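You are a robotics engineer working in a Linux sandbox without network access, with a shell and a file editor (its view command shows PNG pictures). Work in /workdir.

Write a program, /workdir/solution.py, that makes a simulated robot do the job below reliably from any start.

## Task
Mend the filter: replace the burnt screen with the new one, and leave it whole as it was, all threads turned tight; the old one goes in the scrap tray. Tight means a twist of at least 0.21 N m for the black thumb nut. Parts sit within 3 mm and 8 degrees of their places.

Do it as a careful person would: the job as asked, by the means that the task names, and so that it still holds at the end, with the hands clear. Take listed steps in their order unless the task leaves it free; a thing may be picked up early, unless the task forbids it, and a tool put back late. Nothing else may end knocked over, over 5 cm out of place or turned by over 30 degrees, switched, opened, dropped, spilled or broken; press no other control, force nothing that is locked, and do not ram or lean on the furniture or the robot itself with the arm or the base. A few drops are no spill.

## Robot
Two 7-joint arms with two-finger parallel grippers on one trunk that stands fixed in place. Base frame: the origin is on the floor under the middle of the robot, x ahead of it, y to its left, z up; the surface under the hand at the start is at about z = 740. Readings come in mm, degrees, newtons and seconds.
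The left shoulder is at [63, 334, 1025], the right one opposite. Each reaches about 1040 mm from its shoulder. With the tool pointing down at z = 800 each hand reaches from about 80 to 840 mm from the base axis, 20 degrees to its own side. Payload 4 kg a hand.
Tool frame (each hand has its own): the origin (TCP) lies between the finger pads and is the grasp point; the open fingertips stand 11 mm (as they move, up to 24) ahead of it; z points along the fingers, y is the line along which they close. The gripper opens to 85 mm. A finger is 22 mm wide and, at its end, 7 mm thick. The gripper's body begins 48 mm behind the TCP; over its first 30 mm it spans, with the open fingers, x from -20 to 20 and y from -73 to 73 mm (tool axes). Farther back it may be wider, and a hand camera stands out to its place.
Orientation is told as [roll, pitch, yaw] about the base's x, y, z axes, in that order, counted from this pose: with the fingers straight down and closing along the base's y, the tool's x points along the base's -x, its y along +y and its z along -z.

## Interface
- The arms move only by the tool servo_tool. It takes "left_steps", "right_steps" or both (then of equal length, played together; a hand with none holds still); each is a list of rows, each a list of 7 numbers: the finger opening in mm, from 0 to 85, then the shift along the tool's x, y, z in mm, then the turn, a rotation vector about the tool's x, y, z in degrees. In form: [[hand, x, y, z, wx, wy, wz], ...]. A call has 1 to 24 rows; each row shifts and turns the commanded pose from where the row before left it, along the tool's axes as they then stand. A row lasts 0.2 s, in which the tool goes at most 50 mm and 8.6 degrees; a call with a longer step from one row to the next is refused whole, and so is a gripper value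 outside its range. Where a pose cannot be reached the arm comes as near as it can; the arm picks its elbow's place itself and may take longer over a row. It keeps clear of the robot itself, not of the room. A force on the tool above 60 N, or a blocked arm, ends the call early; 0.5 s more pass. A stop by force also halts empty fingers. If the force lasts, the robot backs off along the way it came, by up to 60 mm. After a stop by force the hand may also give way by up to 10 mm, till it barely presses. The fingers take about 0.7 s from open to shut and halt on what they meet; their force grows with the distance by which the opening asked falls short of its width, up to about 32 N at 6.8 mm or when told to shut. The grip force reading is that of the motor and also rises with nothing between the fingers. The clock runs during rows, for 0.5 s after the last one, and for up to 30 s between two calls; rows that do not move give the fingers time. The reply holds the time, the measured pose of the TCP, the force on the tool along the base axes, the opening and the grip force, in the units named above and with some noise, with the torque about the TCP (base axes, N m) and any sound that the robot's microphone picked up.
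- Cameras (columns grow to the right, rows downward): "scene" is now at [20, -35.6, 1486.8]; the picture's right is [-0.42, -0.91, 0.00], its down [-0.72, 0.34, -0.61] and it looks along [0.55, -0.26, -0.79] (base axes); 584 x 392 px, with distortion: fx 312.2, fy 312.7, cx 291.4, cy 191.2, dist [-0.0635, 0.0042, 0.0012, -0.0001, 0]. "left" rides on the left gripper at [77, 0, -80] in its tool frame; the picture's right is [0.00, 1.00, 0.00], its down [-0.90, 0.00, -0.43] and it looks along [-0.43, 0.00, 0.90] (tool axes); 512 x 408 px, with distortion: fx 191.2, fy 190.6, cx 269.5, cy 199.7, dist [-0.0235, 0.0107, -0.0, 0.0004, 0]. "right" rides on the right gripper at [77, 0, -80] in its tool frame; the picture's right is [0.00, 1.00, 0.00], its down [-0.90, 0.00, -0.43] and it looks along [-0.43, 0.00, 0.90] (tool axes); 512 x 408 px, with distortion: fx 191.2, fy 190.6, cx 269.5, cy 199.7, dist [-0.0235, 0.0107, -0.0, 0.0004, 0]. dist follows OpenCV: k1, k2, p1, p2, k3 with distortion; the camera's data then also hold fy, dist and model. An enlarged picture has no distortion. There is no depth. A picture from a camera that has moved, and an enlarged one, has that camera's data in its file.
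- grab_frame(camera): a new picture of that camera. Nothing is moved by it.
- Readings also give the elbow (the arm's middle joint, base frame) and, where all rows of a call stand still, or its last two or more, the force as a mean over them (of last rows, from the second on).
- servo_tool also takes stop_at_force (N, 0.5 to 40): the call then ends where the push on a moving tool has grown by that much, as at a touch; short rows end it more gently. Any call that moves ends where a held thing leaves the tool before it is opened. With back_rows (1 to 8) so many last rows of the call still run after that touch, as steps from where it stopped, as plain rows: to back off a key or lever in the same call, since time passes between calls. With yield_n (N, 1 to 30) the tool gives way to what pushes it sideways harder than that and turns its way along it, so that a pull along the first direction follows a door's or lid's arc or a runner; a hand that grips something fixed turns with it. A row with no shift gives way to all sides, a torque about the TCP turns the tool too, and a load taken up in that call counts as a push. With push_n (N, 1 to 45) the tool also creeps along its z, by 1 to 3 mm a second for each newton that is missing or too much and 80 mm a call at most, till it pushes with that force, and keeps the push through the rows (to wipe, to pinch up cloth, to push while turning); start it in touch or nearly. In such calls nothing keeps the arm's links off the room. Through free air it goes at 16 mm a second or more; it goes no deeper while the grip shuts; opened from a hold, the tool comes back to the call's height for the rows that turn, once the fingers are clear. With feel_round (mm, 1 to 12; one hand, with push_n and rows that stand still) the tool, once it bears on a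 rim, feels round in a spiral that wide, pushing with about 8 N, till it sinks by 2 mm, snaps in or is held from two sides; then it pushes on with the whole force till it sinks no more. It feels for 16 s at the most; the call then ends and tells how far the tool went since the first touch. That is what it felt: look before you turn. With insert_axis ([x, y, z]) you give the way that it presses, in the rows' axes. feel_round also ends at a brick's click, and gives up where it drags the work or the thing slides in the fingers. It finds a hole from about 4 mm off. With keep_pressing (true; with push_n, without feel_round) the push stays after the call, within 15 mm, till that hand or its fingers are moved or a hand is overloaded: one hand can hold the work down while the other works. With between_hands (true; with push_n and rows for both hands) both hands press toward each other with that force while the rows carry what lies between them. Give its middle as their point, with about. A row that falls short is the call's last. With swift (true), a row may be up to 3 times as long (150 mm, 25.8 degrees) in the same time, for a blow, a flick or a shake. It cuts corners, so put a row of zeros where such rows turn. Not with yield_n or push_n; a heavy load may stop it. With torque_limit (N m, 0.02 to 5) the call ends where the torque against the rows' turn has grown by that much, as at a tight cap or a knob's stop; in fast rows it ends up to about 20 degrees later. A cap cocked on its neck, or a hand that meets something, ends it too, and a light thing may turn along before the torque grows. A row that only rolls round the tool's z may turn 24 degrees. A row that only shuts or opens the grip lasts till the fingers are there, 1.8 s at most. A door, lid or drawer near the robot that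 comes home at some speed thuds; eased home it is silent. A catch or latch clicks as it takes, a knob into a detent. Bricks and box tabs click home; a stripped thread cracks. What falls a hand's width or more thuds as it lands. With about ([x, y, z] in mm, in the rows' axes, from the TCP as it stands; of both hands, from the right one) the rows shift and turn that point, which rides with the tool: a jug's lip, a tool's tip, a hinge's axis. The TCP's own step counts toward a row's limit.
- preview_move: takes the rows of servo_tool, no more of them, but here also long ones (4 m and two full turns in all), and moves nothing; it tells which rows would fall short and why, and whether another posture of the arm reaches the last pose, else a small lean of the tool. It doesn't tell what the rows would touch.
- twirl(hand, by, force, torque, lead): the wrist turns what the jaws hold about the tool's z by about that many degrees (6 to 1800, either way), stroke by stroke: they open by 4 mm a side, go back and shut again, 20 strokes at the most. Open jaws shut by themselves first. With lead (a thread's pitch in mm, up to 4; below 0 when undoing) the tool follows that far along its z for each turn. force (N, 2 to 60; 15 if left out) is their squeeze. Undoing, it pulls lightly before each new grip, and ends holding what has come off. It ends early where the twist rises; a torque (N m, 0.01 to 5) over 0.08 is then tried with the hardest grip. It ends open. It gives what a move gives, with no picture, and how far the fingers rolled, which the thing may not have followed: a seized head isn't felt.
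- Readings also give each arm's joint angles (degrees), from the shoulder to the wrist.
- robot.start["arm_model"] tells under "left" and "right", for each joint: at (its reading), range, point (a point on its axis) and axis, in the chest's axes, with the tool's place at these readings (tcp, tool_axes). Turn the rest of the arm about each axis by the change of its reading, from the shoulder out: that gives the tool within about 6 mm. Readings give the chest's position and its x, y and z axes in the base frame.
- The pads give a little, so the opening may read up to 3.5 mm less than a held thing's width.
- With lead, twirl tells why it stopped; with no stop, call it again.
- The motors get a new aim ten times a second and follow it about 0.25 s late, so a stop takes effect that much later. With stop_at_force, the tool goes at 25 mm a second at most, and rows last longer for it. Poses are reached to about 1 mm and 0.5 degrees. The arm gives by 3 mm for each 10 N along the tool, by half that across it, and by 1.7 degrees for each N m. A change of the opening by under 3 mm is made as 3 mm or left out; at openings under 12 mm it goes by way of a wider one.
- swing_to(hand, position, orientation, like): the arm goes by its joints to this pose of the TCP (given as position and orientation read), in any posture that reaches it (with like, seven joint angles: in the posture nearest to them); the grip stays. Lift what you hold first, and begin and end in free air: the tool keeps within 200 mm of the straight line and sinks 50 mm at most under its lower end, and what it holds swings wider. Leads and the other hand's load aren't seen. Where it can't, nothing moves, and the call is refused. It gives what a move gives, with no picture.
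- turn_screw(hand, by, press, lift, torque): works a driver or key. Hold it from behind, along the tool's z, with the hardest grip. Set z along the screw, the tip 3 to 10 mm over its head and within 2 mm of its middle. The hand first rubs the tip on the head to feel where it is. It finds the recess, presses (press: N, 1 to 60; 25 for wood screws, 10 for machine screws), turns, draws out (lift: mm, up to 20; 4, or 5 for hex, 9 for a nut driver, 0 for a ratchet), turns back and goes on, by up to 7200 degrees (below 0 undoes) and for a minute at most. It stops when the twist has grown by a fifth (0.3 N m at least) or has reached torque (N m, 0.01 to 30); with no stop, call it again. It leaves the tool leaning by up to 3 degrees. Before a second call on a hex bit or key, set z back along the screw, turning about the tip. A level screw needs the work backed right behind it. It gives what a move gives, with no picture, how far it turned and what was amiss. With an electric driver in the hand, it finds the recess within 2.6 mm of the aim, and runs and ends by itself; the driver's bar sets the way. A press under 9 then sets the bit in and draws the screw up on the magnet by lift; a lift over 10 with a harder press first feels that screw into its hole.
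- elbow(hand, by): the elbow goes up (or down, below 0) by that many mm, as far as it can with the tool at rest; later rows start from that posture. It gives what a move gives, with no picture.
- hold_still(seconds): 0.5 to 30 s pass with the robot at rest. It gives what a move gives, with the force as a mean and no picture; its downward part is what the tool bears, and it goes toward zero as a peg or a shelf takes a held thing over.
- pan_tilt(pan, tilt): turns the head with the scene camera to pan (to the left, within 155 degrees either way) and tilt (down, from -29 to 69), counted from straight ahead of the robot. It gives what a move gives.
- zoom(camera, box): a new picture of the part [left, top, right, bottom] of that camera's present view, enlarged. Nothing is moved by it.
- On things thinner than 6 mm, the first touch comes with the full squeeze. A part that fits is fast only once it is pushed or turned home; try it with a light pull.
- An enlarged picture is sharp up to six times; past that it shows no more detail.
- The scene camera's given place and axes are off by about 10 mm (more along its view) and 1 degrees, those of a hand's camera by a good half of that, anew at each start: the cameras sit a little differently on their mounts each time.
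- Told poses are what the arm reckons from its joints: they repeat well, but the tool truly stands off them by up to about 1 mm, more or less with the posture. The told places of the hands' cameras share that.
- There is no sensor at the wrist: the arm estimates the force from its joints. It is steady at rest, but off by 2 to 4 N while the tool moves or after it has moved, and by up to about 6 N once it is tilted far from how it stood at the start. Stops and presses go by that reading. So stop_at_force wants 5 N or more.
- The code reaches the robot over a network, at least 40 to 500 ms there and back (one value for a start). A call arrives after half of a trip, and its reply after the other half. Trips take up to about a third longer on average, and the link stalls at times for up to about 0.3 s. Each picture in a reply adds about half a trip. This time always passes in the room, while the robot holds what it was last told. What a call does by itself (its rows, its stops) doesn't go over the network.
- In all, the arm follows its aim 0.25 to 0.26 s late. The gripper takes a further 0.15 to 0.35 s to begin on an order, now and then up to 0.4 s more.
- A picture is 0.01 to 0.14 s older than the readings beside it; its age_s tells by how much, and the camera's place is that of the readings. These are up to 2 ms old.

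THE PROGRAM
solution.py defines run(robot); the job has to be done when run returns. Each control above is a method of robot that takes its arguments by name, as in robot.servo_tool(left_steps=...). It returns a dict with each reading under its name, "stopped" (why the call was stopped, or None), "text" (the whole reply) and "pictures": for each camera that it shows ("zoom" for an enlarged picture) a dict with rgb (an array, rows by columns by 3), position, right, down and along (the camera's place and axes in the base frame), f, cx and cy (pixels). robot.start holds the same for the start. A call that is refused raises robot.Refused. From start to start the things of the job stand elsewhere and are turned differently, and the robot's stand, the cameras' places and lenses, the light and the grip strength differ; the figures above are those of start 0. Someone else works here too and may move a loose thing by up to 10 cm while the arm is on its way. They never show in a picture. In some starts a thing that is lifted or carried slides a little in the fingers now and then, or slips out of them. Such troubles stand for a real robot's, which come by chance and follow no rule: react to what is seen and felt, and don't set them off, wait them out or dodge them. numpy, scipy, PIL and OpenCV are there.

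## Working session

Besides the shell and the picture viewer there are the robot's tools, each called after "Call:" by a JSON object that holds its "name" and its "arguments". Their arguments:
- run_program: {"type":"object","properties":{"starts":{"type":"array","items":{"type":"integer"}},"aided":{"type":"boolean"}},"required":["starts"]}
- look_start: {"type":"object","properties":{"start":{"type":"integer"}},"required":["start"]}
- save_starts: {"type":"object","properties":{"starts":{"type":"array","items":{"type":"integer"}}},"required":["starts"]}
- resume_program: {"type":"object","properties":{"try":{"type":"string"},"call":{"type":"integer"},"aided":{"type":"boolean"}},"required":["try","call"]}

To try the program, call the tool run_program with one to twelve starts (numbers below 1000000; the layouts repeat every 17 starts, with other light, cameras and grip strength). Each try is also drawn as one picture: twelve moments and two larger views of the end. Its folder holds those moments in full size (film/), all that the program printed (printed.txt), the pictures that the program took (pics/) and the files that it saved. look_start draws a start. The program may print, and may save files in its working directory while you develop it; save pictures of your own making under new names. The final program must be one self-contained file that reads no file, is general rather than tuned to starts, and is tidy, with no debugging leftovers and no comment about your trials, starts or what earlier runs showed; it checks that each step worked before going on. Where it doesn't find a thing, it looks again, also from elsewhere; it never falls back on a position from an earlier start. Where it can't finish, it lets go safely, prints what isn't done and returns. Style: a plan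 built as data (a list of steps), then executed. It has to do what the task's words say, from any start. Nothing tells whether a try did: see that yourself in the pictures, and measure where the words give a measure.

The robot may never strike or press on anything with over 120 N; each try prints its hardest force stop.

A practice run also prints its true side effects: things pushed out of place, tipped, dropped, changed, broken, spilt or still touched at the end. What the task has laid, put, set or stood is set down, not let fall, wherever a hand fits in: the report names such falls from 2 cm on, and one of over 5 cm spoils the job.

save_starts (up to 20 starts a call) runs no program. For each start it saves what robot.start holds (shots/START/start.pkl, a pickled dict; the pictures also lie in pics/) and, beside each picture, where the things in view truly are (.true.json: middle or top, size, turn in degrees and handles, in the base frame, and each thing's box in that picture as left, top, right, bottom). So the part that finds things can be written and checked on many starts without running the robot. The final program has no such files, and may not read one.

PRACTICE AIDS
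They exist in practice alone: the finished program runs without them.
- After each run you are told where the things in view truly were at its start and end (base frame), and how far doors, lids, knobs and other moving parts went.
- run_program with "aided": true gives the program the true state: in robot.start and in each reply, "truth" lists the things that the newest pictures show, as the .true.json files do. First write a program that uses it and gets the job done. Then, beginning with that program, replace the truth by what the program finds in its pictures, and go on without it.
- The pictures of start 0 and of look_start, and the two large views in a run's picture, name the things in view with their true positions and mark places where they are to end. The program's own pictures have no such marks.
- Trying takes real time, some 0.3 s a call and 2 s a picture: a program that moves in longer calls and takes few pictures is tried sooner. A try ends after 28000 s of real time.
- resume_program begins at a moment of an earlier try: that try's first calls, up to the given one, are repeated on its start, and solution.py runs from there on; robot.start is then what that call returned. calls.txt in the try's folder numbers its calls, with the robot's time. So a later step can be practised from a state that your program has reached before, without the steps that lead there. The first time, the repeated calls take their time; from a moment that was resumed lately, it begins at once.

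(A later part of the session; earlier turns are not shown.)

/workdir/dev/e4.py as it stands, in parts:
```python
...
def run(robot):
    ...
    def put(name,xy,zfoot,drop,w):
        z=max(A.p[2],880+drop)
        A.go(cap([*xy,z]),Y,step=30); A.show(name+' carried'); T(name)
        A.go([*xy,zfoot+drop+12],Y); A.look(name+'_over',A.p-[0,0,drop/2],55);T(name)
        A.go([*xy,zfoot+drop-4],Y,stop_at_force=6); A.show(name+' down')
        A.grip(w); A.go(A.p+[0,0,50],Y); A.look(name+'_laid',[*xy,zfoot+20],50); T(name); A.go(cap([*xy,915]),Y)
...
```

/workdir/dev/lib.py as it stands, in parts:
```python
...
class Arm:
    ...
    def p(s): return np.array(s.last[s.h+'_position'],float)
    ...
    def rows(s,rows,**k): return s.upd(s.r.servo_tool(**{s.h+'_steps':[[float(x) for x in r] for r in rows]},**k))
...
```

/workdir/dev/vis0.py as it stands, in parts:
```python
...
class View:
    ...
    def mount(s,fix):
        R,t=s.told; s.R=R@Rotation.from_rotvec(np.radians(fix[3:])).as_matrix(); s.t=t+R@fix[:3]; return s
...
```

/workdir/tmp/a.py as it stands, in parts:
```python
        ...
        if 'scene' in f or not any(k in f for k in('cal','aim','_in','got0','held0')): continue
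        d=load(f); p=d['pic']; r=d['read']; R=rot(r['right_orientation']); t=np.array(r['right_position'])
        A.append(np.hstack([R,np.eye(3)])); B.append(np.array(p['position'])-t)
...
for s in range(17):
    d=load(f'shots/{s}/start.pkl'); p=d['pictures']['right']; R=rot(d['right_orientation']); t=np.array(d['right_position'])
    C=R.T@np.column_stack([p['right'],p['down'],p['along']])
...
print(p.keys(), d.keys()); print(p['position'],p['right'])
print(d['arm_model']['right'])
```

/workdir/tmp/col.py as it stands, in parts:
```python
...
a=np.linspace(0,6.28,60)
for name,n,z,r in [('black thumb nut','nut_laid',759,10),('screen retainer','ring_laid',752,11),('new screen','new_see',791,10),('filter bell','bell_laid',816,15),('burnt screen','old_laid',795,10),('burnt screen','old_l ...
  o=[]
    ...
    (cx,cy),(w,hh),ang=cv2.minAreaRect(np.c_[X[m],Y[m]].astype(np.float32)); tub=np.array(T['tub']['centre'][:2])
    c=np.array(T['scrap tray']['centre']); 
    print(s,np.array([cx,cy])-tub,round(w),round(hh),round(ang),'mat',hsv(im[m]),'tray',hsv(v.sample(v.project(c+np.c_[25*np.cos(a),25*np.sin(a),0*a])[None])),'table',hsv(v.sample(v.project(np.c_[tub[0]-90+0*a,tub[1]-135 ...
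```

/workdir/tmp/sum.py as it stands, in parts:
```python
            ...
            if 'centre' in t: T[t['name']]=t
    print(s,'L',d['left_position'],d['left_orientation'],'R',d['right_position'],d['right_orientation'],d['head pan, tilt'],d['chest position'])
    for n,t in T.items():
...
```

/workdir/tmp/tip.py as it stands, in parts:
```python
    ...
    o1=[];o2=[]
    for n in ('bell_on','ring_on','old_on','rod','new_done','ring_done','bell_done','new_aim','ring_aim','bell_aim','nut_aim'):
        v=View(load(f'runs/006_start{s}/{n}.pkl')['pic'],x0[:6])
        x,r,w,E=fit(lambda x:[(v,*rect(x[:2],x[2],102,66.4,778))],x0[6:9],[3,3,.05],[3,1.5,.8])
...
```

```bash
mkdir -p /workdir/dev; cd /workdir; cat > dev/main.py <<'E'
"""Replace the burnt screen of the glue filter, with the right arm and its hand camera.

The filter is a stack on a threaded rod: screen, brass retainer, red bell, black thumb nut.
The parts above the screen are parked on the mat, the screens are swapped, and the stack is
built up again. Lengths are in mm in the base frame and angles in degrees.
"""
from dataclasses import dataclass, replace
from itertools import chain

import cv2
import numpy as np
from scipy.optimize import least_squares
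from scipy.spatial.transform import Rotation

# The bench and the things on it.
MAT_Z = 741.0
BLOCK_Z, BLOCK_SIZE = 778.0, (102.0, 66.4)
ROD_TOP, ROD_RADIUS, ROD_TIP = 867.0, 4.0, 3.0
TRAY_FLOOR, TRAY_RIM, TRAY_SIZE = 745.0, 771.0, (110.0, 90.0)
CLUTTER_TOP = 805.0  # what lies beside the mat is lower than this
THREAD_START, PITCH = 860.0, 1.25  # the nut's foot rests at this height before it is turned
TWIST = 0.32  # N m, with a margin over the 0.21 N m that counts as tight

# The arm.
CAMERA = np.array([77.0, 0.0, -80.0])  # in the tool frame
FINGERTIPS = 24.0  # ahead of the TCP
WRIST = 310.0  # behind the TCP
REACH = 724.0  # from the shoulder to the wrist
STAND_OFF = 45.0  # the hand stays this far back from a place to see it past what it holds
LEFT_REST = (400.0, 330.0, 1130.0)


@dataclass(frozen=True)
class Part:
    """A round part with a bore, standing upright."""
    name: str
    colour: str
    radius: float
    face: float  # radius of its flat top
    mouth: float  # radius of the bore's mouth in that top
    height: float
    seat: float  # height of its foot in the whole filter
    grip: float  # height of the TCP over its foot

    @property
    def opening(self):
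        return 2 * self.radius + 17


NUT = Part("thumb nut", "dull", 14.75, 14.1, 4.25, 18.0, 853.0, 26.5)
BELL = Part("bell", "red", 23.3, 22.6, 4.5, 75.0, 778.0, 58.0)
RETAINER = Part("screen retainer", "brass", 16.3, 15.5, 5.9, 11.0, 834.0, 25.5)
BURNT = Part("burnt screen", "dull", 14.9, 14.5, 5.9, 50.0, 784.0, 46.0)
NEW = replace(BURNT, name="new screen")

# Each step: what it achieves, the method of Job that does it, and that method's arguments.
PLAN = [
    ("move the left arm out of the way", "rest_left_arm"),
    ("find the mat", "find_mat"),
    ("find the filter and calibrate the hand camera on it", "calibrate"),
    ("find the scrap tray and the new screen", "take_stock"),
    ("unscrew the thumb nut and park it", "transfer", NUT, "mat"),
    ("lift off the bell and park it", "transfer", BELL, "mat"),
    ("lift off the screen retainer and park it", "transfer", RETAINER, "mat"),
    ("put the burnt screen in the scrap tray", "transfer", BURNT, "tray"),
    ("fit the new screen", "transfer", NEW, "filter"),
    ("refit the screen retainer", "transfer", RETAINER, "filter"),
    ("refit the bell", "transfer", BELL, "filter"),
    ("start the thumb nut on its thread", "transfer", NUT, "filter"),
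    ("turn the thumb nut tight", "tighten"),
    ("take the hand clear", "withdraw"),
]


class Trouble(Exception):
    """A step cannot go on."""


class Setback(Trouble):
    """A try went wrong in a way that a new try can mend."""


# ---------------------------------------------------------------------------- geometry

def about(axis, degrees):
    return Rotation.from_euler(axis, degrees, degrees=True)


def tool_axes(yaw, lean=0.0):
    """Fingers down, turned by yaw and leaning about the line along which they close."""
    return about("z", yaw) * about("y", 180 + lean)


def wrap(degrees):
    return (degrees + 180) % 360 - 180


def at(xy, z):
    return np.array([xy[0], xy[1], z], float)


def circle(radius, z=0.0, start=0.0, end=360.0):
    """An outline, as an array of points and one of tangents, along an arc."""
    count = int((end - start) / 10)
    angle = np.radians(start + (end - start) * (np.arange(count) + 0.5) / count)
    x, y = np.cos(angle), np.sin(angle)
    return np.array([np.c_[radius * x, radius * y, np.full(count, z)], np.c_[-y, x, 0 * x]])


def rectangle(length, width):
    along, one = np.linspace(-0.9, 0.9, 16), np.ones(16)
    x, y = np.r_[along, one, along, -one], np.r_[-one, along, one, along]
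    tangents = np.repeat(np.eye(3)[[0, 1, 0, 1]], 16, axis=0)
    return np.array([np.c_[x * length / 2, y * width / 2, 0 * x], tangents])


def placed(outline, origin, turn):
    return np.array([turn.apply(outline[0]) + origin, turn.apply(outline[1])])


def edges(part, top, eye, tilt=Rotation.identity()):
    """The edges of a part that show from eye, given the middle of its top."""
    outline = np.hstack([circle(part.mouth), circle(part.face, 0, -70, 70),
                         circle(part.radius, -0.6, 110, 250)])
    if part.height > 30:
        outline = np.hstack([outline, circle(part.radius, -part.height, -50, 50)])
    x, y, _ = tilt.inv().apply(eye - top)
    return placed(outline, top, tilt * about("z", np.degrees(np.arctan2(y, x))))


@dataclass
class Box:
    """The ground that a thing covers: a rectangle, grown by a radius, up to a height."""
    centre: np.ndarray
    size: tuple = (0.0, 0.0)
    turn: float = 0.0
    radius: float = 0.0
    top: float = MAT_Z

    def gap(self, xy):
        """The distance of points from its border, below 0 inside."""
        local = (xy[..., :2] - self.centre) @ about("z", self.turn).as_matrix()[:2, :2]
        out = abs(local) - np.array(self.size) / 2
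        return np.linalg.norm(np.maximum(out, 0), axis=-1) + np.minimum(out.max(-1), 0) - self.radius


def grid(centre, count, grain):
    steps = np.arange(-count, count + 1) * grain
    return np.stack(np.meshgrid(steps, steps), -1) + centre[:2]


# ---------------------------------------------------------------------------- pictures

class View:
    """A picture and its camera, whose told pose is corrected by a mount error."""

    def __init__(self, picture, mount=np.zeros(6), shift=0.0):
        self.rgb = cv2.GaussianBlur(picture["rgb"].astype(np.float32), (0, 0), 0.8)
        self.told_axes = np.column_stack([picture["right"], picture["down"], picture["along"]])
        self.told_eye = np.array(picture["position"], float) + shift
        self.focal = np.array([picture["f"], picture.get("fy", picture["f"])])
        self.middle = np.array([picture["cx"], picture["cy"]])
        self.distortion = picture.get("dist", np.zeros(5))
        self.remount(mount)

    def remount(self, mount):
        self.axes = self.told_axes @ Rotation.from_rotvec(mount[3:6], degrees=True).as_matrix()
        self.eye = self.told_eye + self.told_axes @ mount[:3]
        return self

    def project(self, points):
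        x, y, depth = np.moveaxis((points - self.eye) @ self.axes, -1, 0)
        x, y = x / np.maximum(depth, 1), y / np.maximum(depth, 1)
        k1, k2, p1, p2 = self.distortion[:4]
        r2 = np.minimum(x * x + y * y, 4)
        bulge = 1 + k1 * r2 + k2 * r2 * r2
        return self.middle + self.focal * np.stack(
            [x * bulge + 2 * p1 * x * y + p2 * (r2 + 2 * x * x),
             y * bulge + 2 * p2 * x * y + p1 * (r2 + 2 * y * y)], -1)

    def sample(self, pixels):
        """The colours at these pixels, NaN outside the picture."""
        return cv2.remap(self.rgb, pixels.astype(np.float32), None, cv2.INTER_LINEAR,
                         borderMode=cv2.BORDER_CONSTANT, borderValue=(np.nan,) * 3)

    def plan(self, xy, z):
        """The picture as it lies on a level grid."""
        return np.nan_to_num(self.sample(self.project(np.dstack([xy, np.full(xy.shape[:2], z)]))))

    def trace(self, outline, reach):
        """The edges within reach of an outline: pixels, normals in mm per pixel, and weights."""
        points, tangents = outline
        pixels = self.project(points)
        along = self.project(points + 0.1 * tangents) - pixels
        along /= np.linalg.norm(along, axis=1, keepdims=True) + 1e-9
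        across = along[:, ::-1] * (1, -1)
        scale = self.focal[0] / ((points - self.eye) @ self.axes[:, 2])
        width = max(reach * np.median(scale), 2.5)
        steps = np.arange(-np.ceil(2 * width) - 2, np.ceil(2 * width) + 3) / 2
        line = pixels[:, None] + steps[:, None] * across[:, None]
        profile = np.mean([self.sample(line + k * along[:, None]) for k in (-3, -1.5, 0, 1.5, 3)], 0)
        slope = np.linalg.norm(profile[:, 2:] - profile[:, :-2], axis=2)
        inside, slope = np.isfinite(slope).all(1), np.nan_to_num(slope)
        left, mid, right, steps = slope[:, :-2], slope[:, 1:-1], slope[:, 2:], steps[2:-2]
        peaks = mid * (mid >= left) * (mid > right)
        best = np.arange(len(points)), (peaks * np.exp(-0.5 * (steps / width) ** 2)).argmax(1)
        between = (left - right)[best] / np.minimum((left - 2 * mid + right)[best], -1e-6)
        offset = steps[best[1]] + 0.25 * np.clip(between, -1, 1)
        weights = inside * np.clip((peaks[best] - 2) / 6, 0, 1)
        return pixels + offset[:, None] * across, across / scale[:, None], weights


def coloured(rgb, colour):
    """Where a picture shows a colour."""
    hue, saturation, value = cv2.split(cv2.cvtColor(rgb / np.float32(255), cv2.COLOR_RGB2HSV))
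    green = (hue > 90) & (hue < 180) & (saturation > 0.15)
    orange = (hue > 14) & (hue < 40) & (saturation > 0.4)
    masks = {
        "green": green,
        "orange": orange,
        "red": (abs(wrap(hue)) < 14) & (saturation > 0.25),
        "brass": ((hue > 30) & (hue < 80) & (saturation > 0.15)) | (value > 0.9),
        "dull": ~green & (saturation < 0.42),
        "filter": ~green & ~orange,
    }
    return (masks[colour] & (value > 0)).astype(np.float32)


@dataclass
class Shape:
    """A level outline round a face of one colour, and the heights and turns that it may have."""
    outline: np.ndarray
    colour: str
    heights: tuple
    turns: tuple = (0.0,)


BLOCK = Shape(rectangle(*BLOCK_SIZE), "filter", (BLOCK_Z,), tuple(range(0, 180, 4)))
TRAY = Shape(rectangle(*TRAY_SIZE), "orange", (TRAY_RIM - 3,), tuple(range(0, 180, 4)))


def top_of(part, feet):
    outline = np.hstack([circle(part.mouth), circle(part.radius - 0.3)])
    return Shape(outline, part.colour, tuple(foot + part.height for foot in feet))


def search(view, shape, centre, span, grain, allowed=None):
    """The best match of a shape within span of centre: score (0 to 1), place and turn."""
    radii = np.linalg.norm(shape.outline[0], axis=1)
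    count, border = int(span / grain), int(radii.max() / grain) + 2
    places = grid(centre, count, grain)
    mask = 1.0 if allowed is None else allowed(places)

    def mean_at(image, points, weights):
        corners = np.rint(points[:, :2] / grain).astype(int) + border
        return sum(weight * image[j:j + len(places), i:i + len(places)]
                   for (i, j), weight in zip(corners, weights)) / len(points)

    best = (0.0, at(centre, shape.heights[0]), 0.0)
    for z in shape.heights:
        plan = cv2.GaussianBlur(view.plan(grid(centre, count + border, grain), z), (0, 0), 1.0)
        slope = (cv2.Sobel(plan, -1, 1, 0) + 1j * cv2.Sobel(plan, -1, 0, 1)) / 8
        direction = (slope ** 2).sum(2) / ((abs(slope) ** 2).sum(2) + 12)
        face = coloured(plan, shape.colour)
        for turn in shape.turns:
            points, tangents = placed(shape.outline, 0, about("z", turn))
            weights = -((tangents[:, 0] - 1j * tangents[:, 1]) ** 2).astype(np.complex64)
            inner = 0.7 * points[radii > 10][::2]
            score = mask * mean_at(direction, points, weights).real * mean_at(face, inner, [1] * len(inner))
            peak = np.unravel_index(score.argmax(), score.shape)
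            if score[peak] > best[0]:
                best = (score[peak], at(places[peak], z), turn)
    return best


def fit(model, guess, spread, reaches):
    """Fit parameters so that the model's outlines lie on edges of its views.

    model maps parameters to (view, outline) pairs; spread is how far they may be from the
    guess. Returns the parameters and the share of the outlines that found an edge.
    """
    guess, spread = np.array(guess, float), np.array(spread, float)
    values = guess
    for reach in reaches:
        traces = [view.trace(outline, reach) for view, outline in model(values)]
        weights = np.concatenate([trace[2] for trace in traces])
        noise = max(reach / 4, 0.15)

        def misses(values):
            return np.concatenate([((view.project(outline[0]) - pixels) * normals).sum(1)
                                   for (view, outline), (pixels, normals, _) in zip(model(values), traces)])

        for _ in range(5):
            miss = misses(values)
            slopes = np.array([(misses(values + 1e-3 * step) - miss) * 1e3 for step in np.diag(spread)])
            trusted = slopes * weights / (1 + (miss / noise) ** 2) / (3 * noise) ** 2
            values = values - spread * np.linalg.solve(trusted @ slopes.T + np.eye(len(guess)),
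                                                       trusted @ miss + (values - guess) / spread)
    return values, np.mean(weights * (abs(misses(values)) < 0.5))


def mat_in(view, centre, span):
    """The largest green patch of the bench, if it is large enough to be the mat."""
    places = grid(centre, int(span / 3), 3.0)
    green = cv2.morphologyEx(coloured(view.plan(places, MAT_Z), "green"), cv2.MORPH_OPEN, np.ones((3, 3)))
    count, labels, stats, _ = cv2.connectedComponentsWithStats(green.astype(np.uint8))
    if count < 2 or stats[1:, cv2.CC_STAT_AREA].max() * 9 < 180 ** 2:
        return None
    patch = places[labels == 1 + stats[1:, cv2.CC_STAT_AREA].argmax()]
    middle, size, turn = cv2.minAreaRect(patch.astype(np.float32))
    return Box(np.array(middle), size, turn)


# ---------------------------------------------------------------------------- the arm

class Arm:
    """Moves one arm to poses in the base frame and takes pictures with its camera."""

    def __init__(self, robot, side):
        self.robot, self.side, self.reading = robot, side, robot.start
        joint = robot.start["arm_model"][side]["point"][1]
        self.shoulder = robot.start["chest position"] + joint @ np.array(robot.start["chest axes"])
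        self.aim = self.pose
        self.opening = 85.0
        self.mount = np.zeros(6)
        self.shifts = []  # of the camera's place as the tool's pose gives it from its told place
        self.first = self.pose, View(robot.start["pictures"][side])

    @property
    def pose(self):
        turn = about("xyz", self.reading[f"{self.side}_orientation"])
        return np.array(self.reading[f"{self.side}_position"], float), turn * tool_axes(0)

    @property
    def width(self):
        return self.reading[f"{self.side}_width"]

    @property
    def yaw(self):
        x, y, _ = self.aim[1].apply([0, 1, 0])
        return np.degrees(np.arctan2(-x, y))

    def easy_yaw(self, xy):
        """The yaw at which the last joint is in the middle of its range over xy."""
        x, y = xy[:2] - self.shoulder[:2]
        return 180 + np.degrees(np.arctan2(y, x))

    def within_reach(self, position, axes):
        """The position, drawn level toward the shoulder if the arm would not reach it."""
        wrist = position - axes.apply([0, 0, WRIST]) - self.shoulder
        room = np.sqrt(REACH ** 2 - wrist[2] ** 2) / np.linalg.norm(wrist[:2])
        return position - at(wrist, 0) * max(1 - room, 0)

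    def play(self, rows, **options):
        """Run rows with the present opening; returns why they were stopped, or None."""
        for first in range(0, len(rows), 24):
            steps = [[float(self.opening), *map(float, row)] for row in rows[first:first + 24]]
            self.reading = self.robot.servo_tool(**{f"{self.side}_steps": steps}, **options)
            if self.reading["stopped"] or "push_n" in options:
                self.aim = self.pose
            if self.opening == 0 and self.width < 20:
                raise Setback("the fingers are empty")
            if self.reading["stopped"]:
                return self.reading["stopped"]
        return None

    def move(self, position, yaw=None, lean=0.0, step=40.0, **options):
        """Go in a straight line; returns False if a touch ended the move."""
        for _ in range(3):
            start, axes = self.aim
            turn, tilt = 0.0, np.zeros(3)
            if yaw is not None:
                roll = self.reading[f"{self.side}_joint angles"][6]
                swing = self.easy_yaw(position) - self.easy_yaw(start)
                turn = wrap(roll + yaw - self.yaw - swing) - roll + swing
                tilt = ((about("z", turn) * axes).inv() * tool_axes(yaw, lean)).as_rotvec(degrees=True)
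            count = 1 + int(max(np.linalg.norm(position - start) / step, (abs(turn) + np.linalg.norm(tilt)) / 8))
            rows, (here, facing) = [], self.aim
            for share in np.arange(1, count + 1) / count:
                turned = about("z", share * turn) * axes * Rotation.from_rotvec(share * tilt, degrees=True)
                there = self.within_reach(start + share * (position - start), turned)
                rows.append(np.r_[facing.inv().apply(there - here), (facing.inv() * turned).as_rotvec(degrees=True)])
                here, facing = there, turned
            stopped = self.play(rows + [np.zeros(6)], **options)
            if stopped and "stop_at_force" in options:
                return False
            if stopped:
                raise Setback(stopped)
            if self.settled(here, facing):
                return True
        raise Trouble("the arm does not reach its aim")

    def settled(self, position, axes):
        """Whether the tool came to this pose. The aim on record follows the readings slowly."""
        for _ in range(3):
            off, twist = self.pose[0] - position, (axes.inv() * self.pose[1]).as_rotvec()
            if np.linalg.norm(off) < 2 and np.degrees(np.linalg.norm(twist)) < 1.5:
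                self.aim = position + 0.35 * off, axes * Rotation.from_rotvec(0.35 * twist)
                return True
            self.play([np.zeros(6)] * 3)
        self.aim = self.pose
        return False

    def move_to_height(self, z, **options):
        return self.move(at(self.aim[0], z), **options)

    def set_opening(self, opening):
        self.opening = opening
        self.play([np.zeros(6)])

    def twirl(self, by, **options):
        """Turn the nut along its thread; returns why that stopped."""
        self.reading = self.robot.twirl(hand=self.side, by=by, force=30, lead=float(np.sign(by) * PITCH), **options)
        self.aim = self.pose
        self.opening = 0 if self.width < 2 * NUT.radius + 3 else NUT.opening
        return self.reading["stopped"] or ""

    def look(self, points):
        """An enlarged picture that takes in these points."""
        (origin, axes), whole = self.first
        position, facing = self.pose
        pixels = whole.remount(self.mount).project(origin + (axes * facing.inv()).apply(points - position))
        size = np.array(whole.rgb.shape[1::-1])
        half = size / 2 * np.clip((np.ptp(pixels, axis=0) / size).max(), 1 / 6, 1)
        middle = np.clip((pixels.min(0) + pixels.max(0)) / 2, half, size - half)
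        reply = self.robot.zoom(camera=self.side, box=np.r_[middle - half, middle + half].tolist())
        picture = reply["pictures"]["zoom"]
        self.shifts.append(position + facing.apply(CAMERA) - picture["position"])
        return View(picture, self.mount, np.median(self.shifts, axis=0))


def around(xy, radius, *heights):
    return np.vstack([circle(radius)[0] + at(xy, z) for z in heights])


def hand_points(opening):
    """Balls that stand for the gripper and its camera: x, y, z in the tool frame, and radius."""
    half = opening / 2
    side = np.array([[0, half + 3, FINGERTIPS, 12], [0, half + 14, -5, 14], [0, half + 22, -25, 16],
                     [0, 55, -45, 22], [0, 15, -48, 30], [77, 15, -58, 25]])
    return np.vstack([side, side * (1, -1, 1, 1)])


# ---------------------------------------------------------------------------- the job

@dataclass
class Hold:
    """How a part sits in the hand."""
    part: Part
    top: np.ndarray  # the middle of its top, in the tool frame
    lean: float  # of the tool when the part is upright

    def tool_place(self, foot, yaw):
        """Where the TCP is when the part stands upright on foot."""
        return foot + (0, 0, self.part.height) - tool_axes(yaw, self.lean).apply(self.top)


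class Job:
    def __init__(self, robot):
        self.robot = robot
        self.arm = Arm(robot, "right")
        self.mat = self.block = self.tray = None  # Boxes
        self.rod = None  # x, y
        self.loose = {}  # the last known foot of each part that is off the filter
        self.hold = None

    # ------------------------------------------------------------------ getting about

    def travel(self, xy, yaw, back=0.0, z=0.0):
        """Go over a place, or so far back from it, high enough to clear the filter."""
        lean, depth = 0.0, FINGERTIPS + 4
        if self.hold:
            lean, depth = self.hold.lean, -self.hold.tool_place(np.zeros(3), yaw)[2] * -1
        clear = ROD_TOP + 10 + depth
        if self.arm.aim[0][2] < clear - 2:
            self.arm.move_to_height(clear, step=25)
        self.arm.move(at(xy, max(z, clear)) - tool_axes(yaw).apply([back, 0, 0]), yaw, lean, step=30)

    def obstacles(self, *but):
        boxes = {part: Box(foot[:2], radius=part.radius, top=foot[2] + part.height)
                 for part, foot in self.loose.items()}
        boxes["tray"] = self.tray
        boxes["block"] = replace(self.block, size=(140, BLOCK_SIZE[1]))
        boxes["stack"] = Box(self.block.centre, radius=BELL.radius, top=THREAD_START + NUT.height)
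        return [box for name, box in boxes.items() if box and name not in but]

    def best_yaw(self, part, feet, *but):
        """For each place of a part's foot: the roomiest yaw to grip it with, and that room."""
        turns = np.arange(-120, 121, 15)
        yaws = self.arm.easy_yaw(feet.mean(0)) + turns
        balls = hand_points(part.opening)
        points = np.array([tool_axes(yaw).apply(balls[:, :3]) for yaw in yaws])
        points = points + feet[:, None, None] + (0, 0, part.grip)
        gaps = [np.where(points[..., 2] < box.top + 6, box.gap(points), np.inf)
                for box in self.obstacles(part, *but)]
        gaps.append(np.where(points[..., 2] < CLUTTER_TOP, 15 - self.mat.gap(points), np.inf))
        room = np.minimum((np.min(gaps, axis=0) - balls[:, 3]).min(-1), 25) - 0.02 * abs(turns)
        return yaws[room.argmax(1)], room.max(1)

    def floor(self, xy):
        """The height of what a part stands on at xy."""
        if self.tray and self.tray.gap(xy) < 0:
            return TRAY_FLOOR
        return BLOCK_Z if self.block.gap(xy) < 0 else MAT_Z

    # ------------------------------------------------------------------ finding things

    def overviews(self):
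        """Pictures of the whole mat, each from another place."""
        for shift, turn in (((0, 0), 0), ((0, 80), -50), ((0, -80), 50), ((-70, 0), 0)):
            xy = self.mat.centre + shift
            self.travel(xy, 180 + turn, back=15, z=1040)
            yield self.arm.look(around(self.mat.centre, 0.62 * max(self.mat.size), MAT_Z))

    def scan(self, shape, avoid=()):
        """The likeliest places of a shape on the mat, each as a Box."""
        avoid = list(avoid)

        def allowed(xy):
            return np.all([self.mat.gap(xy) < 40] + [box.gap(xy) > 0 for box in avoid], axis=0)

        grain = 1.0 if len(shape.turns) == 1 else 2.0
        for view in self.overviews():
            score, place, turn = search(view, shape, self.mat.centre, max(self.mat.size) / 2 + 40, grain, allowed)
            if score > 0.3:
                yield Box(place[:2], turn=turn)
                avoid.append(Box(place[:2], radius=12))

    def find_box(self, name, shape, known, back):
        """Stand over the block or the tray. Returns its place and turn, and the picture."""
        for guess in chain([known] if known else [], self.scan(shape)):
            xy = guess.centre
            for _ in range(3):
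                self.travel(xy, self.arm.easy_yaw(xy), back)
                view = self.arm.look(np.vstack([around(xy, 75, shape.heights[0]), around(xy, 15, ROD_TOP)]))
                score, place, turn = search(view, shape, xy, 30, 1.2)
                if score < 0.35:
                    break
                if np.linalg.norm(place[:2] - xy) < 8:
                    return place[:2], turn, view
                xy = place[:2]
        raise Trouble(f"the {name} is not to be seen")

    def find_tray(self):
        xy, turn, _ = self.find_box("scrap tray", TRAY, self.tray, STAND_OFF)
        self.tray = Box(xy, TRAY_SIZE, turn, top=TRAY_RIM)

    def find_rod(self):
        """Stand over the filter and measure its block and the tip of its rod."""
        xy, turn, view = self.find_box("filter", BLOCK, self.block, STAND_OFF if self.hold else 0.0)
        pose, _ = fit(lambda p: [(view, placed(BLOCK.outline, at(p, BLOCK_Z), about("z", p[2])))],
                      [*xy, turn], [3, 3, 3], (3, 1.5, 0.8))
        self.block = Box(pose[:2], BLOCK_SIZE, pose[2], top=BLOCK_Z)
        self.rod = pose[:2]
        return view

    def find_tip(self):
        view = self.arm.look(around(self.rod, 10, ROD_TOP))
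        self.rod, _ = fit(lambda p: [(view, placed(circle(ROD_TIP), at(p, ROD_TOP), about("z", 0)))],
                          self.rod, [0.7, 0.7], (1.0, 0.6, 0.4))

    def foot_on_rod(self, part):
        """The height of a part's foot on the rod, or None if it is not there."""
        view = self.find_rod()
        score, top, _ = search(view, top_of(part, np.arange(part.seat - 2, ROD_TOP + 2, 2)), self.rod, 1.5, 0.5)
        top, share = fit(lambda p: [(view, edges(part, p, view.eye))], at(self.rod, top[2]), [0.4, 0.4, 3], (2, 1, 0.6))
        if score < 0.3 or share < 0.35:
            return None
        if part is NUT:
            self.rod = top[:2]
        else:
            self.find_tip()
        return top[2] - part.height

    def sight(self, part, xy):
        """Look from above for a part that stands near xy. Returns its top and the picture."""
        for _ in range(2):
            foot = at(xy, self.floor(xy))
            self.travel(xy, self.best_yaw(part, foot[None])[0][0], STAND_OFF)
            view = self.arm.look(around(xy, 55, foot[2], foot[2] + part.height))
            score, top, _ = search(view, top_of(part, [foot[2]]), xy, 35, 0.5)
            if score < 0.45:
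                return None
            top, share = fit(lambda p: [(view, edges(part, p, view.eye))], top, [2, 2, 6], (1.5, 1, 0.6))
            if share < 0.45 or abs(top[2] - part.height - foot[2]) > 8:
                return None
            if np.linalg.norm(top[:2] - xy) < 10:
                return at(top, foot[2] + part.height), view
            xy = top[:2]
        return None

    def find_part(self, part):
        """Stand over a loose part. Returns its top and the picture."""
        known = [Box(self.loose[part][:2])] if part in self.loose else []
        for guess in chain(known, self.scan(top_of(part, [MAT_Z]), self.obstacles(part, "tray", "block"))):
            seen = self.sight(part, guess.centre)
            if seen:
                self.loose[part] = seen[0] - (0, 0, part.height)
                return seen
        raise Trouble(f"the {part.name} is not to be seen standing anywhere")

    def check_hold(self):
        """Measure how the part sits in the hand, as it may have slid."""
        part = self.hold.part
        position, axes = self.arm.pose
        top = position + axes.apply(self.hold.top)
        view = self.arm.look(around(top, part.radius + 12, top[2], top[2] - part.height))
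        position = view.told_eye - axes.apply(CAMERA)

        def model(p):
            tilt = axes * about("y", -p[3]) * tool_axes(0).inv()
            return [(view, edges(part, position + axes.apply(p[:3]), view.eye, tilt))]

        guess = np.r_[self.hold.top, self.hold.lean]
        values, share = fit(model, guess, [0.6, 0.6, 1.0, 1.0], (1.5, 1, 0.6))
        feet = top[2] - part.height + np.arange(-14, 7, 2)
        score, seen, _ = search(view, top_of(part, feet), top, 12, 0.5)
        guess[:3] = axes.inv().apply(seen - position)
        slid, slid_share = fit(model, guess, [4, 1, 4, 6], (3, 2, 1, 0.6))
        if slid_share > share + 0.12:
            values, share = slid, slid_share
        if share < 0.4:
            raise Setback(f"the {part.name} does not sit well in the hand")
        self.hold = Hold(part, values[:3], values[3])

    # ------------------------------------------------------------------ taking and putting

    def descend(self, position, yaw, lean=0.0):
        """Go over a place and down to it, where nothing should be in the way."""
        self.arm.move(at(position, self.arm.aim[0][2]), yaw, lean)
        if not self.arm.move(position, yaw, lean, stop_at_force=9):
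            raise Setback("something is in the hand's way")

    def grip(self, part, top):
        self.arm.set_opening(0)
        if abs(self.arm.width - 2 * part.radius) > 4:
            raise Setback(f"what the fingers hold is not the {part.name}")
        position, axes = self.arm.pose
        self.hold = Hold(part, axes.inv().apply(top - position) * (1, 0, 1), 0.0)

    def release(self):
        self.arm.set_opening(self.hold.part.opening if self.hold else 66)
        self.hold = None

    def reach_on_rod(self, part, foot):
        self.arm.opening = part.opening
        self.descend(at(self.rod, foot + part.grip), self.arm.easy_yaw(self.rod))

    def take_from_filter(self, part, foot):
        if part is NUT:
            self.unscrew(foot)
        else:
            self.reach_on_rod(part, foot)
            self.grip(part, at(self.rod, foot + part.height))
        if not self.arm.move_to_height(ROD_TOP + 10 + part.grip, stop_at_force=15):
            raise Setback(f"the {part.name} sticks on the rod")

    def unscrew(self, foot):
        for _ in range(8):
            self.reach_on_rod(NUT, foot)
            if "come off" in self.arm.twirl(-1800):
                self.hold = Hold(NUT, np.array([0, 0, NUT.grip - NUT.height]), 0.0)
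                return
            self.arm.set_opening(NUT.opening)
            foot = self.foot_on_rod(NUT)
            if foot is None:
                raise Setback("the thumb nut has left the rod")
        raise Trouble("the thumb nut does not come off")

    def take_loose(self, part):
        top, far = self.find_part(part)
        yaw = self.best_yaw(part, self.loose[part][None])[0][0]
        self.arm.opening = part.opening
        self.descend(top + (0, 0, FINGERTIPS + 12), yaw)
        near = self.arm.look(around(top, part.radius + 12, top[2], top[2] - part.height))
        score, seen, _ = search(near, top_of(part, [top[2] - part.height]), top, 10, 0.4)
        if score < 0.4 or np.linalg.norm(seen - top) > 3:
            raise Setback(f"the {part.name} is not where it was")
        top, _ = fit(lambda p: [(view, edges(part, p, view.eye)) for view in (far, near)],
                     top, [2, 2, 1], (1.5, 1, 0.6))
        place = at(top, self.loose[part][2] + part.grip)
        self.descend(place, yaw)
        self.grip(part, top)

    def set_down(self, foot, yaw):
        """Stand the held part on foot, let go, and look that it stands there."""
        part = self.hold.part
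        place = self.hold.tool_place(foot, yaw)
        self.descend(place + (0, 0, 8), yaw, self.hold.lean)
        if self.arm.move(place - (0, 0, 8), step=1.5, stop_at_force=6):
            raise Setback(f"the {part.name} meets no ground")
        self.release()
        self.loose[part] = foot
        self.arm.move_to_height(foot[2] + part.height + FINGERTIPS + 12, step=20)

    def put_on_mat(self):
        part = self.hold.part
        places = grid(self.mat.centre, 18, 10.0).reshape(-1, 2)
        places = places[(self.mat.gap(places) < -part.radius - 20)
                        & (np.linalg.norm(places - self.arm.shoulder[:2], axis=1) < REACH - 60)]
        feet = np.c_[places, np.full(len(places), MAT_Z)]
        yaws, room = self.best_yaw(part, feet)
        gaps = np.min([box.gap(places) for box in self.obstacles(part)], axis=0) - part.radius
        merit = room + np.minimum(gaps, 55) - 0.03 * np.linalg.norm(places - self.rod, axis=1)
        for _ in range(5):
            best = merit.argmax()
            self.travel(places[best], yaws[best], STAND_OFF)
            view = self.arm.look(around(places[best], 60, MAT_Z))
            patch = grid(places[best], 20, 2.0)
            near = (np.linalg.norm(patch - places[best], axis=2) < part.radius + 16)
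            if coloured(view.plan(patch, MAT_Z), "green")[near].mean() > 0.93:
                self.check_hold()
                return self.set_down(feet[best], yaws[best])
            merit[np.linalg.norm(places - places[best], axis=1) < 40] = -np.inf
        raise Trouble("there is no free place on the mat")

    def put_in_tray(self):
        self.find_tray()
        self.check_hold()
        foot = at(self.tray.centre, TRAY_FLOOR)
        self.set_down(foot, self.best_yaw(self.hold.part, foot[None], "tray")[0][0])

    def put_on_filter(self):
        part = self.hold.part
        rest = THREAD_START if part is NUT else part.seat
        for _ in range(3):
            self.find_rod()
            self.find_tip()
            self.check_hold()
            yaw = self.arm.easy_yaw(self.rod)
            self.arm.move(self.hold.tool_place(at(self.rod, ROD_TOP + 9), yaw), yaw, self.hold.lean)
            self.arm.move(self.hold.tool_place(at(self.rod, ROD_TOP + 3), yaw), yaw, self.hold.lean)
            if self.slide_down(self.hold.tool_place(at(self.rod, rest), yaw)[2]):
                break
        else:
            raise Trouble(f"the {part.name} does not go onto the rod")
        self.loose.pop(part, None)
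        if part is NUT:
            self.arm.twirl(1800, torque=TWIST)
        self.release()

    def slide_down(self, z):
        """Lower the held part over the rod; returns whether it came to rest at the TCP height z."""
        for felt in range(3):
            self.arm.move_to_height(z - 6, step=2.5, stop_at_force=9)
            if self.arm.pose[0][2] < z + 2.5:
                return True
            if felt < 2:
                down = self.arm.aim[1].inv().apply([0, 0, -1]).tolist()
                self.arm.play([np.zeros(6)] * 3, push_n=10, feel_round=3, insert_axis=down)
        return False

    # ------------------------------------------------------------------ the steps

    def rest_left_arm(self):
        Arm(self.robot, "left").move(np.array(LEFT_REST))

    def find_mat(self):
        for head in (None, (-12, 52), (-40, 52), (15, 52), (-12, 35)):
            if head:
                self.robot.pan_tilt(pan=head[0], tilt=head[1])
            view = View(self.robot.grab_frame(camera="scene")["pictures"]["scene"])
            self.mat = mat_in(view, np.array([600.0, -100.0]), 500)
            if self.mat and min(self.mat.size) > 280:
                return
        raise Trouble("the mat is not to be seen")

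    def calibrate(self):
        """Find the hand camera's mount error from pictures of the filter taken all round it."""
        for self.block in self.scan(BLOCK):
            for _ in range(2):
                if self.calibrate_at(self.block):
                    return
        raise Trouble("the filter is not to be seen")

    def calibrate_at(self, block):
        nut_top = NUT.seat + NUT.height
        shape = top_of(NUT, NUT.seat + np.arange(-20, 21, 4))
        views, pixels = [], []
        self.arm.mount = np.zeros(6)
        for turn, z, back, aside in ((-90, 950, 20, 0), (-90, 905, 0, 20), (0, 905, 45, -25),
                                     (0, 930, 0, 25), (90, 905, 0, 0), (90, 940, 45, -25)):
            yaw = self.arm.easy_yaw(block.centre) + turn
            self.travel(at(block.centre, 0) + tool_axes(yaw).apply([0, aside, 0]), yaw, back, z)
            view = self.arm.look(np.vstack([around(block.centre, 75, BLOCK_Z), around(block.centre, 35, nut_top)]))
            score, top, _ = search(view, shape, block.centre, 35, 0.6)
            if score < 0.35:
                return False
            views.append(view)
            pixels.append(view.project(top))
        spread = np.array([4, 4, 8, 0.5, 0.5, 0.5])

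        def misses(p):
            seen = [view.remount(p).project(at(p[6:], nut_top)) for view in views]
            return np.r_[(np.array(seen) - pixels).ravel() / 2, p[:6] / spread]

        rough = least_squares(misses, np.r_[np.zeros(6), block.centre], loss="soft_l1").x
        _, _, turn = search(views[0].remount(rough), BLOCK, rough[6:], 6, 1.2)

        def model(p):
            outline = placed(BLOCK.outline, at(p[6:], BLOCK_Z), about("z", p[8]))
            return [(view.remount(p), np.hstack([outline, edges(NUT, at(p[6:], nut_top), view.eye)]))
                    for view in views]

        values, share = fit(model, np.r_[rough, turn], np.r_[spread, 3, 3, 3], (4, 3, 1.5, 1, 0.7))
        self.arm.mount = values[:6]
        self.block, self.rod = Box(values[6:8], BLOCK_SIZE, values[8], top=BLOCK_Z), values[6:8]
        return share > 0.55

    def take_stock(self):
        self.mat = mat_in(next(self.overviews()), self.mat.centre, 260) or self.mat
        self.find_tray()
        self.find_part(NEW)

    def transfer(self, part, goal):
        """Bring a part from wherever it is to the mat, the tray or the filter."""
        put = {"mat": self.put_on_mat, "tray": self.put_in_tray, "filter": self.put_on_filter}[goal]
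        for _ in range(8):
            try:
                foot = None if part in self.loose else self.foot_on_rod(part)
                if foot is None:
                    self.take_loose(part)
                else:
                    self.take_from_filter(part, foot)
                put()
                if self.arrived(part, goal):
                    return
            except Setback:
                self.recover(part)
        raise Trouble(f"the {part.name} could not be brought to the {goal}")

    def arrived(self, part, goal):
        if goal == "filter":
            foot = self.foot_on_rod(part)
            return foot is not None and foot < (THREAD_START if part is NUT else part.seat + 2)
        self.find_part(part)
        return True

    def recover(self, part):
        """Get the hand empty and note where the part is likely to be."""
        if self.hold and self.arm.width > 20:
            self.put_on_mat()
            return
        if self.hold:
            xy = self.arm.pose[0][:2]
            self.loose.pop(part, None)
            if np.linalg.norm(xy - self.rod) > 20:
                self.loose[part] = at(xy, self.floor(xy))
        self.release()

    def tighten(self):
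        """Turn the nut down, until it is seen on its seat and then holds against the twist."""
        for _ in range(10):
            foot = self.foot_on_rod(NUT)
            if foot is None:
                raise Trouble("the thumb nut is not on the rod")
            self.reach_on_rod(NUT, foot)
            firm = "rose to the torque" in self.arm.twirl(1800, torque=TWIST)
            self.arm.set_opening(NUT.opening)
            if firm and foot < NUT.seat + 1.2:
                return
        raise Trouble("the thumb nut does not come tight on its seat")

    def withdraw(self):
        self.travel(self.arm.aim[0], self.arm.yaw, z=1000)

    def let_go(self):
        """Stand anything that is held on the mat, and take the open hand up."""
        for action in (self.put_on_mat if self.hold else None, self.release, self.withdraw):
            try:
                if action:
                    action()
            except (Trouble, self.robot.Refused) as trouble:
                print(f"While letting go: {trouble}.")


def run(robot):
    job = Job(robot)
    for index, (_, method, *arguments) in enumerate(PLAN):
        try:
            getattr(job, method)(*arguments)
        except (Trouble, robot.Refused) as trouble:
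            job.let_go()
            print(f"Stopped: {trouble}. Not done: {'; '.join(step[0] for step in PLAN[index:])}.")
            return
    print("The new screen is in, the thumb nut is tight, and the burnt screen is in the scrap tray.")
E
cat > tmp/b.py <<'E'
import sys,time,pickle,warnings; sys.path.insert(0,'dev'); from main import *
np.set_printoptions(precision=2,suppress=True,linewidth=200)
load=lambda f:pickle.load(open(f,'rb'))
def tru(d,n):
    for t in d['truth']:
        if t['name']==n and 'centre' in t: return t
FIX=load('tmp/fix.pkl')
for s in (0,2,3,7,9,12):
    d=load(f'runs/006_start{s}/survey.pkl'); sc=load(f'runs/006_start{s}/scene.pkl')
    m=mat_in(View(sc['pic']),np.array([600.,-100]),500); print(s,'mat',m.centre,np.array(m.size),m.turn)
    for nm,fix in (('raw',np.zeros(6)),('cal',FIX[s][:6])):
        v=View(d['pic'],fix); 
        for name,sh,g in (('glue filter base',BLOCK,2),('scrap tray',TRAY,2),('new screen',top_of(NEW,[741]),1)):
            t0=time.time(); r=search(v,sh,m.centre,217,g,lambda xy:m.gap(xy)<40); t=tru(d,name)
            print('  ',nm,name,round(float(r[0]),2),r[1][:2]-t['centre'][:2] if t else r[1],(r[2]-t['yaw']+90)%180-90 if t else '',round(time.time()-t0,1))
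E
python tmp/b.py
```

```text
0 mat [ 543. -151.] [354. 354.] 0.0
   raw glue filter base 0.81 [ 6. -8.] 1.0 0.1
   raw scrap tray 0.92 [ 2. -8.] -2.0 0.1
   raw new screen 0.98 [ 3. -5.] -81.0 0.1
   cal glue filter base 0.82 [ 2. -2.] 1.0 0.1
   cal scrap tray 0.92 [-0.  0.] -2.0 0.1
   cal new screen 0.98 [2. 0.] -81.0 0.1
2 mat [ 574.13 -156.69] [354.75 357.9 ] 0.7440592050552368
   raw glue filter base 0.71 [-0.87  1.31] 0.0 0.1
   raw scrap tray 0.91 [-2.87  2.31] 0.0 0.1
   raw new screen 0.98 [-5.87 -3.69] -82.0 0.1
   cal glue filter base 0.66 [3.13 3.31] -4.0 0.1
   cal scrap tray 0.91 [1.13 0.31] 0.0 0.1
   cal new screen 0.98 [ 0.13 -1.69] -82.0 0.1
3 mat [ 480.  -101.5] [357. 360.] 90.0
   raw glue filter base 0.82 [5.  1.5] 1.0 0.1
   raw scrap tray 0.91 [ 2.  -0.5] -1.0 0.1
   raw new screen 0.97 [3.  0.5] -85.0 0.1
   cal glue filter base 0.84 [1.  1.5] 1.0 0.1
   cal scrap tray 0.91 [0.  1.5] -1.0 0.1
   cal new screen 0.96 [1.  0.5] -85.0 0.1
7 mat [ 636.  -209.5] [363. 366.] 90.0
   raw glue filter base 0.77 [-3.  -7.5] 0.0 0.1
   raw scrap tray 0.9 [ -9.  -12.5] 1.0 0.1
   raw new screen 0.76 [-8.  -0.5] 70.0 0.1
   cal glue filter base 0.8 [1.  0.5] 0.0 0.1
   cal scrap tray 0.9 [1.  1.5] 1.0 0.1
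   cal new screen 0.74 [ 1.  -0.5] 70.0 0.1
9 mat [579. -82.] [360. 360.] 90.0
   raw glue filter base 0.67 [-4.  7.] 1.0 0.2
   raw scrap tray 0.91 [-4.  8.] -1.0 0.2
   raw new screen 0.88 [-4.  6.] 71.0 0.1
   cal glue filter base 0.67 [ 0. -3.] 1.0 0.2
   cal scrap tray 0.91 [ 0. -2.] -1.0 0.1
   cal new screen 0.88 [ 0. -3.] 71.0 0.1
12 mat [ 682.5 -182.5] [363. 363.] 90.0
   raw glue filter base 0.82 [-2.5 -6.5] 1.0 0.1
   raw scrap tray 0.91 [-3.5 -7.5] 0.0 0.1
   raw new screen 0.99 [-6.5 -8.5] -74.0 0.1
   cal glue filter base 0.82 [ 1.5 -0.5] 1.0 0.1
   cal scrap tray 0.91 [ 0.5 -1.5] 0.0 0.1
   cal new screen 0.98 [-1.5 -2.5] -74.0 0.1
```

```bash
cd /workdir; cat > tmp/c.py <<'E'
import sys,time,pickle,warnings; sys.path.insert(0,'dev'); from main import *
np.set_printoptions(precision=2,suppress=True,linewidth=200)
load=lambda f:pickle.load(open(f,'rb'))
def tru(d,n):
    for t in d['truth']:
        if t['name']==n and 'centre' in t: return t
FIX=load('tmp/fix.pkl')
P=dict(new=(NEW,46),ring=(RETAINER,22),bell=(BELL,58),nut=(NUT,24))
for k,(part,g) in P.items():
  print(k)
  for s in (2,3,7,12):
    out=[]
    d=load(f'runs/006_start{s}/{k}_see.pkl'); v=View(d['pic'],FIX[s][:6]); pos=np.array(d['read']['right_position'])
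    sc,top,_=search(v,top_of(part,[741]),pos,35,.5)
    top2,sh=fit(lambda p:[(v,edges(part,p,v.eye))],top,[2,2,6],(1.5,1,.6))
    out.append(f'see {sc:.2f} {sh:.2f} dz {top2[2]-741-part.height:5.1f}')
    for st in ('got0','aim'):
        d=load(f'runs/006_start{s}/{k}_{st}.pkl'); v=View(d['pic'],FIX[s][:6])
        axes=about('xyz',d['read']['right_orientation'])*tool_axes(0); position=v.told_eye-axes.apply(CAMERA)
        def model(p):
            tilt=axes*about('y',-p[3])*tool_axes(0).inv()
            return [(v,edges(part,position+axes.apply(p[:3]),v.eye,tilt))]
        top=position+axes.apply([0,0,g-part.height])
        sc,seen,_=search(v,top_of(part,top[2]-part.height+np.arange(-14,7,2)),top,12,.5)
        q=axes.inv().apply(seen-position)
        a,sh=fit(model,np.r_[q,0],[4,1,4,6],(3,2,1,.6))
        if st=='got0':
            z=axes.inv().apply(at(position,741+part.height)-position)[2]
            b,sh2=fit(model,np.r_[a[:2],z,0],[4,1,.01,.01],(2,1,.6))
            out.append(f'fixed {b[:3]} {sh2:.2f}')
        out.append(f'{st} {sc:.2f} {a} {sh:.2f}')
    print('  ',s,' | '.join(out))
print('on rod')
for s in (2,3,7,12):
    out=[]
    for n,part in (('cal2',NUT),('end',NUT),('bell_on',BELL),('ring_on',RETAINER),('old_on',BURNT),('new_done',NEW),('ring_done',RETAINER),('bell_done',BELL),('bell_on',NUT),('ring_on',BELL),('old_on',RETAINER),('rod',NEW)):
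        if s==2 and n=='cal2': n='cal3'
        d=load(f'runs/006_start{s}/{n}.pkl'); v=View(d['pic'],FIX[s][:6]); rod=FIX[s][6:8]
        score, top, _ = search(v, top_of(part, np.arange(part.seat - 2, ROD_TOP + 2, 2)), rod, 1.5, 0.5)
        top, share = fit(lambda p: [(v, edges(part, p, v.eye))], at(rod, top[2]), [0.4, 0.4, 3], (2, 1, 0.6))
        out.append(f'{n}/{part.name[:3]} {score:.2f} {share:.2f} {top[2]-part.height-part.seat:.1f}')
    print(s,' | '.join(out))
E
python tmp/c.py
```

```text
new
   2 see 0.99 0.89 dz  -1.0 | fixed [-0.21 -0.5  -4.17] 0.99 | got0 0.98 [-1.44 -0.43 -2.51  2.45] 0.95 | aim 0.92 [-0.82 -0.47 -3.49  0.2 ] 0.91
   3 see 1.00 0.96 dz   0.3 | fixed [-1.26 -0.32 -4.33] 0.92 | got0 0.99 [-1.81 -0.34 -3.74  2.29] 1.00 | aim 0.84 [-0.67 -0.2  -4.91  0.66] 0.90
   7 see 0.99 0.94 dz   0.1 | fixed [ 1.23  0.12 -3.2 ] 0.98 | got0 0.96 [ 0.3   0.2  -2.24  2.44] 0.99 | aim 0.80 [ 1.64  0.06 -3.33  0.78] 0.95
   12 see 0.96 0.90 dz   0.7 | fixed [ 0.11 -0.03 -3.5 ] 0.86 | got0 0.89 [-1.2   0.11 -2.15  2.22] 0.96 | aim 0.86 [ 0.23 -0.06 -3.67  0.54] 0.96
ring
   2 see 0.97 0.97 dz  -2.0 | fixed [-0.08 -0.46 13.53] 0.88 | got0 0.95 [-1.5  -0.4  15.37 -0.76] 0.93 | aim 0.91 [-1.35 -0.22 15.13 -0.76] 0.95
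   3 see 0.99 1.00 dz  -0.9 | fixed [-1.09 -0.38 12.93] 1.00 | got0 0.99 [-2.16 -0.4  14.22  0.97] 1.00 | aim 0.95 [-2.38 -0.24 14.6   1.1 ] 1.00
   7 see 0.93 1.00 dz  -1.1 | fixed [-0.05 -0.1  12.7 ] 0.98 | got0 0.97 [-0.42 -0.07 13.16 -0.58] 1.00 | aim 0.89 [-0.57  0.05 13.45 -0.34] 0.97
   12 see 0.93 1.00 dz  -1.0 | fixed [ 1.19  0.09 12.53] 0.96 | got0 0.84 [ 0.58  0.13 13.33 -0.51] 0.98 | aim 0.81 [ 1.03  0.14 12.73 -0.8 ] 0.97
bell
   2 see 0.98 0.95 dz  -1.4 | fixed [  0.15  -0.29 -17.36] 0.87 | got0 0.87 [ -1.11  -0.21 -15.97  -0.18] 0.96 | aim 0.87 [ -1.02  -0.28 -16.18  -0.06] 0.98
   3 see 0.98 0.95 dz   0.6 | fixed [  0.1   -0.32 -16.57] 0.98 | got0 0.89 [  0.38  -0.29 -16.87  -0.07] 0.98 | aim 0.87 [  0.68  -0.23 -17.    -0.07] 0.98
   7 see 0.85 0.88 dz   0.0 | fixed [  0.91  -0.03 -17.3 ] 0.93 | got0 0.89 [  0.49  -0.01 -16.94  -0.15] 0.94 | aim 0.58 [  0.47  -0.01 -16.78  -0.3 ] 0.80
   12 see 0.98 1.00 dz  -0.1 | fixed [  0.09   0.01 -16.87] 0.97 | got0 0.91 [  0.2    0.02 -16.97  -0.28] 1.00 | aim 0.90 [  0.19  -0.03 -16.96  -0.32] 0.99
nut
   2 see 0.92 0.95 dz  -0.4 | fixed [ 0.28 -0.3   7.  ] 0.94 | got0 0.79 [-0.03 -0.28  7.38 -0.15] 0.94 | aim 0.84 [-2.36 -0.05 10.22  1.77] 0.89
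   3 see 0.96 1.00 dz  -0.3 | fixed [-1.18 -0.52  6.07] 0.94 | got0 0.88 [-2.41 -0.54  7.46  1.19] 0.91 | aim 0.85 [-2.69 -0.37  7.6   1.94] 0.91
   7 see 0.93 1.00 dz  -0.1 | fixed [0.38 0.17 6.03] 0.98 | got0 0.89 [-0.45  0.22  6.9   1.01] 0.98 | aim 0.75 [-0.05  0.15  6.68  0.44] 0.88
   12 see 0.94 1.00 dz   0.8 | fixed [ 1.09 -0.28  6.1 ] 0.91 | got0 0.83 [ 0.42 -0.2   6.85  1.36] 0.93 | aim 0.86 [ 0.65 -0.24  6.63  0.89] 0.96
on rod
2 cal3/thu 0.81 0.92 -0.3 | end/thu 0.86 0.97 0.4 | bell_on/bel 0.78 0.71 1.1 | ring_on/scr 0.72 0.85 0.5 | old_on/bur 0.63 0.84 0.1 | new_done/new 0.69 0.90 -0.0 | ring_done/scr 0.71 0.85 -0.7 | bell_done/bel 0.79 0.75 1.8 | bell_on/thu 0.10 0.26 8.4 | ring_on/bel 0.00 0.37 -2.2 | old_on/scr 0.05 0.24 -2.9 | rod/new 0.17 0.11 68.5
3 cal2/thu 0.81 1.00 0.3 | end/thu 0.82 0.98 0.2 | bell_on/bel 0.72 0.86 0.2 | ring_on/scr 0.72 0.83 -0.1 | old_on/bur 0.59 0.79 0.4 | new_done/new 0.65 0.83 1.1 | ring_done/scr 0.74 0.85 -0.7 | bell_done/bel 0.74 0.85 0.8 | bell_on/thu 0.04 0.24 -1.7 | ring_on/bel 0.04 0.08 41.7 | old_on/scr 0.10 0.18 1.4 | rod/new 0.05 0.21 19.5
7 cal2/thu 0.79 0.93 0.1 | end/thu 0.77 0.94 0.1 | bell_on/bel 0.73 0.87 0.1 | ring_on/scr 0.69 0.81 -0.0 | old_on/bur 0.61 0.85 0.0 | new_done/new 0.72 0.86 -0.0 | ring_done/scr 0.68 0.80 -0.3 | bell_done/bel 0.73 0.88 -0.3 | bell_on/thu 0.03 0.29 -1.7 | ring_on/bel 0.00 0.47 -2.4 | old_on/scr 0.02 0.15 3.7 | rod/new 0.07 0.18 16.9
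12 cal2/thu 0.81 0.95 0.3 | end/thu 0.83 0.89 0.4 | bell_on/bel 0.74 0.86 0.0 | ring_on/scr 0.67 0.88 -0.1 | old_on/bur 0.63 0.85 0.5 | new_done/new 0.59 0.94 1.1 | ring_done/scr 0.66 0.91 -1.1 | bell_done/bel 0.78 0.79 0.3 | bell_on/thu 0.03 0.27 -1.6 | ring_on/bel 0.00 0.47 -2.8 | old_on/scr 0.10 0.18 4.5 | rod/new 0.13 0.29 15.6
```

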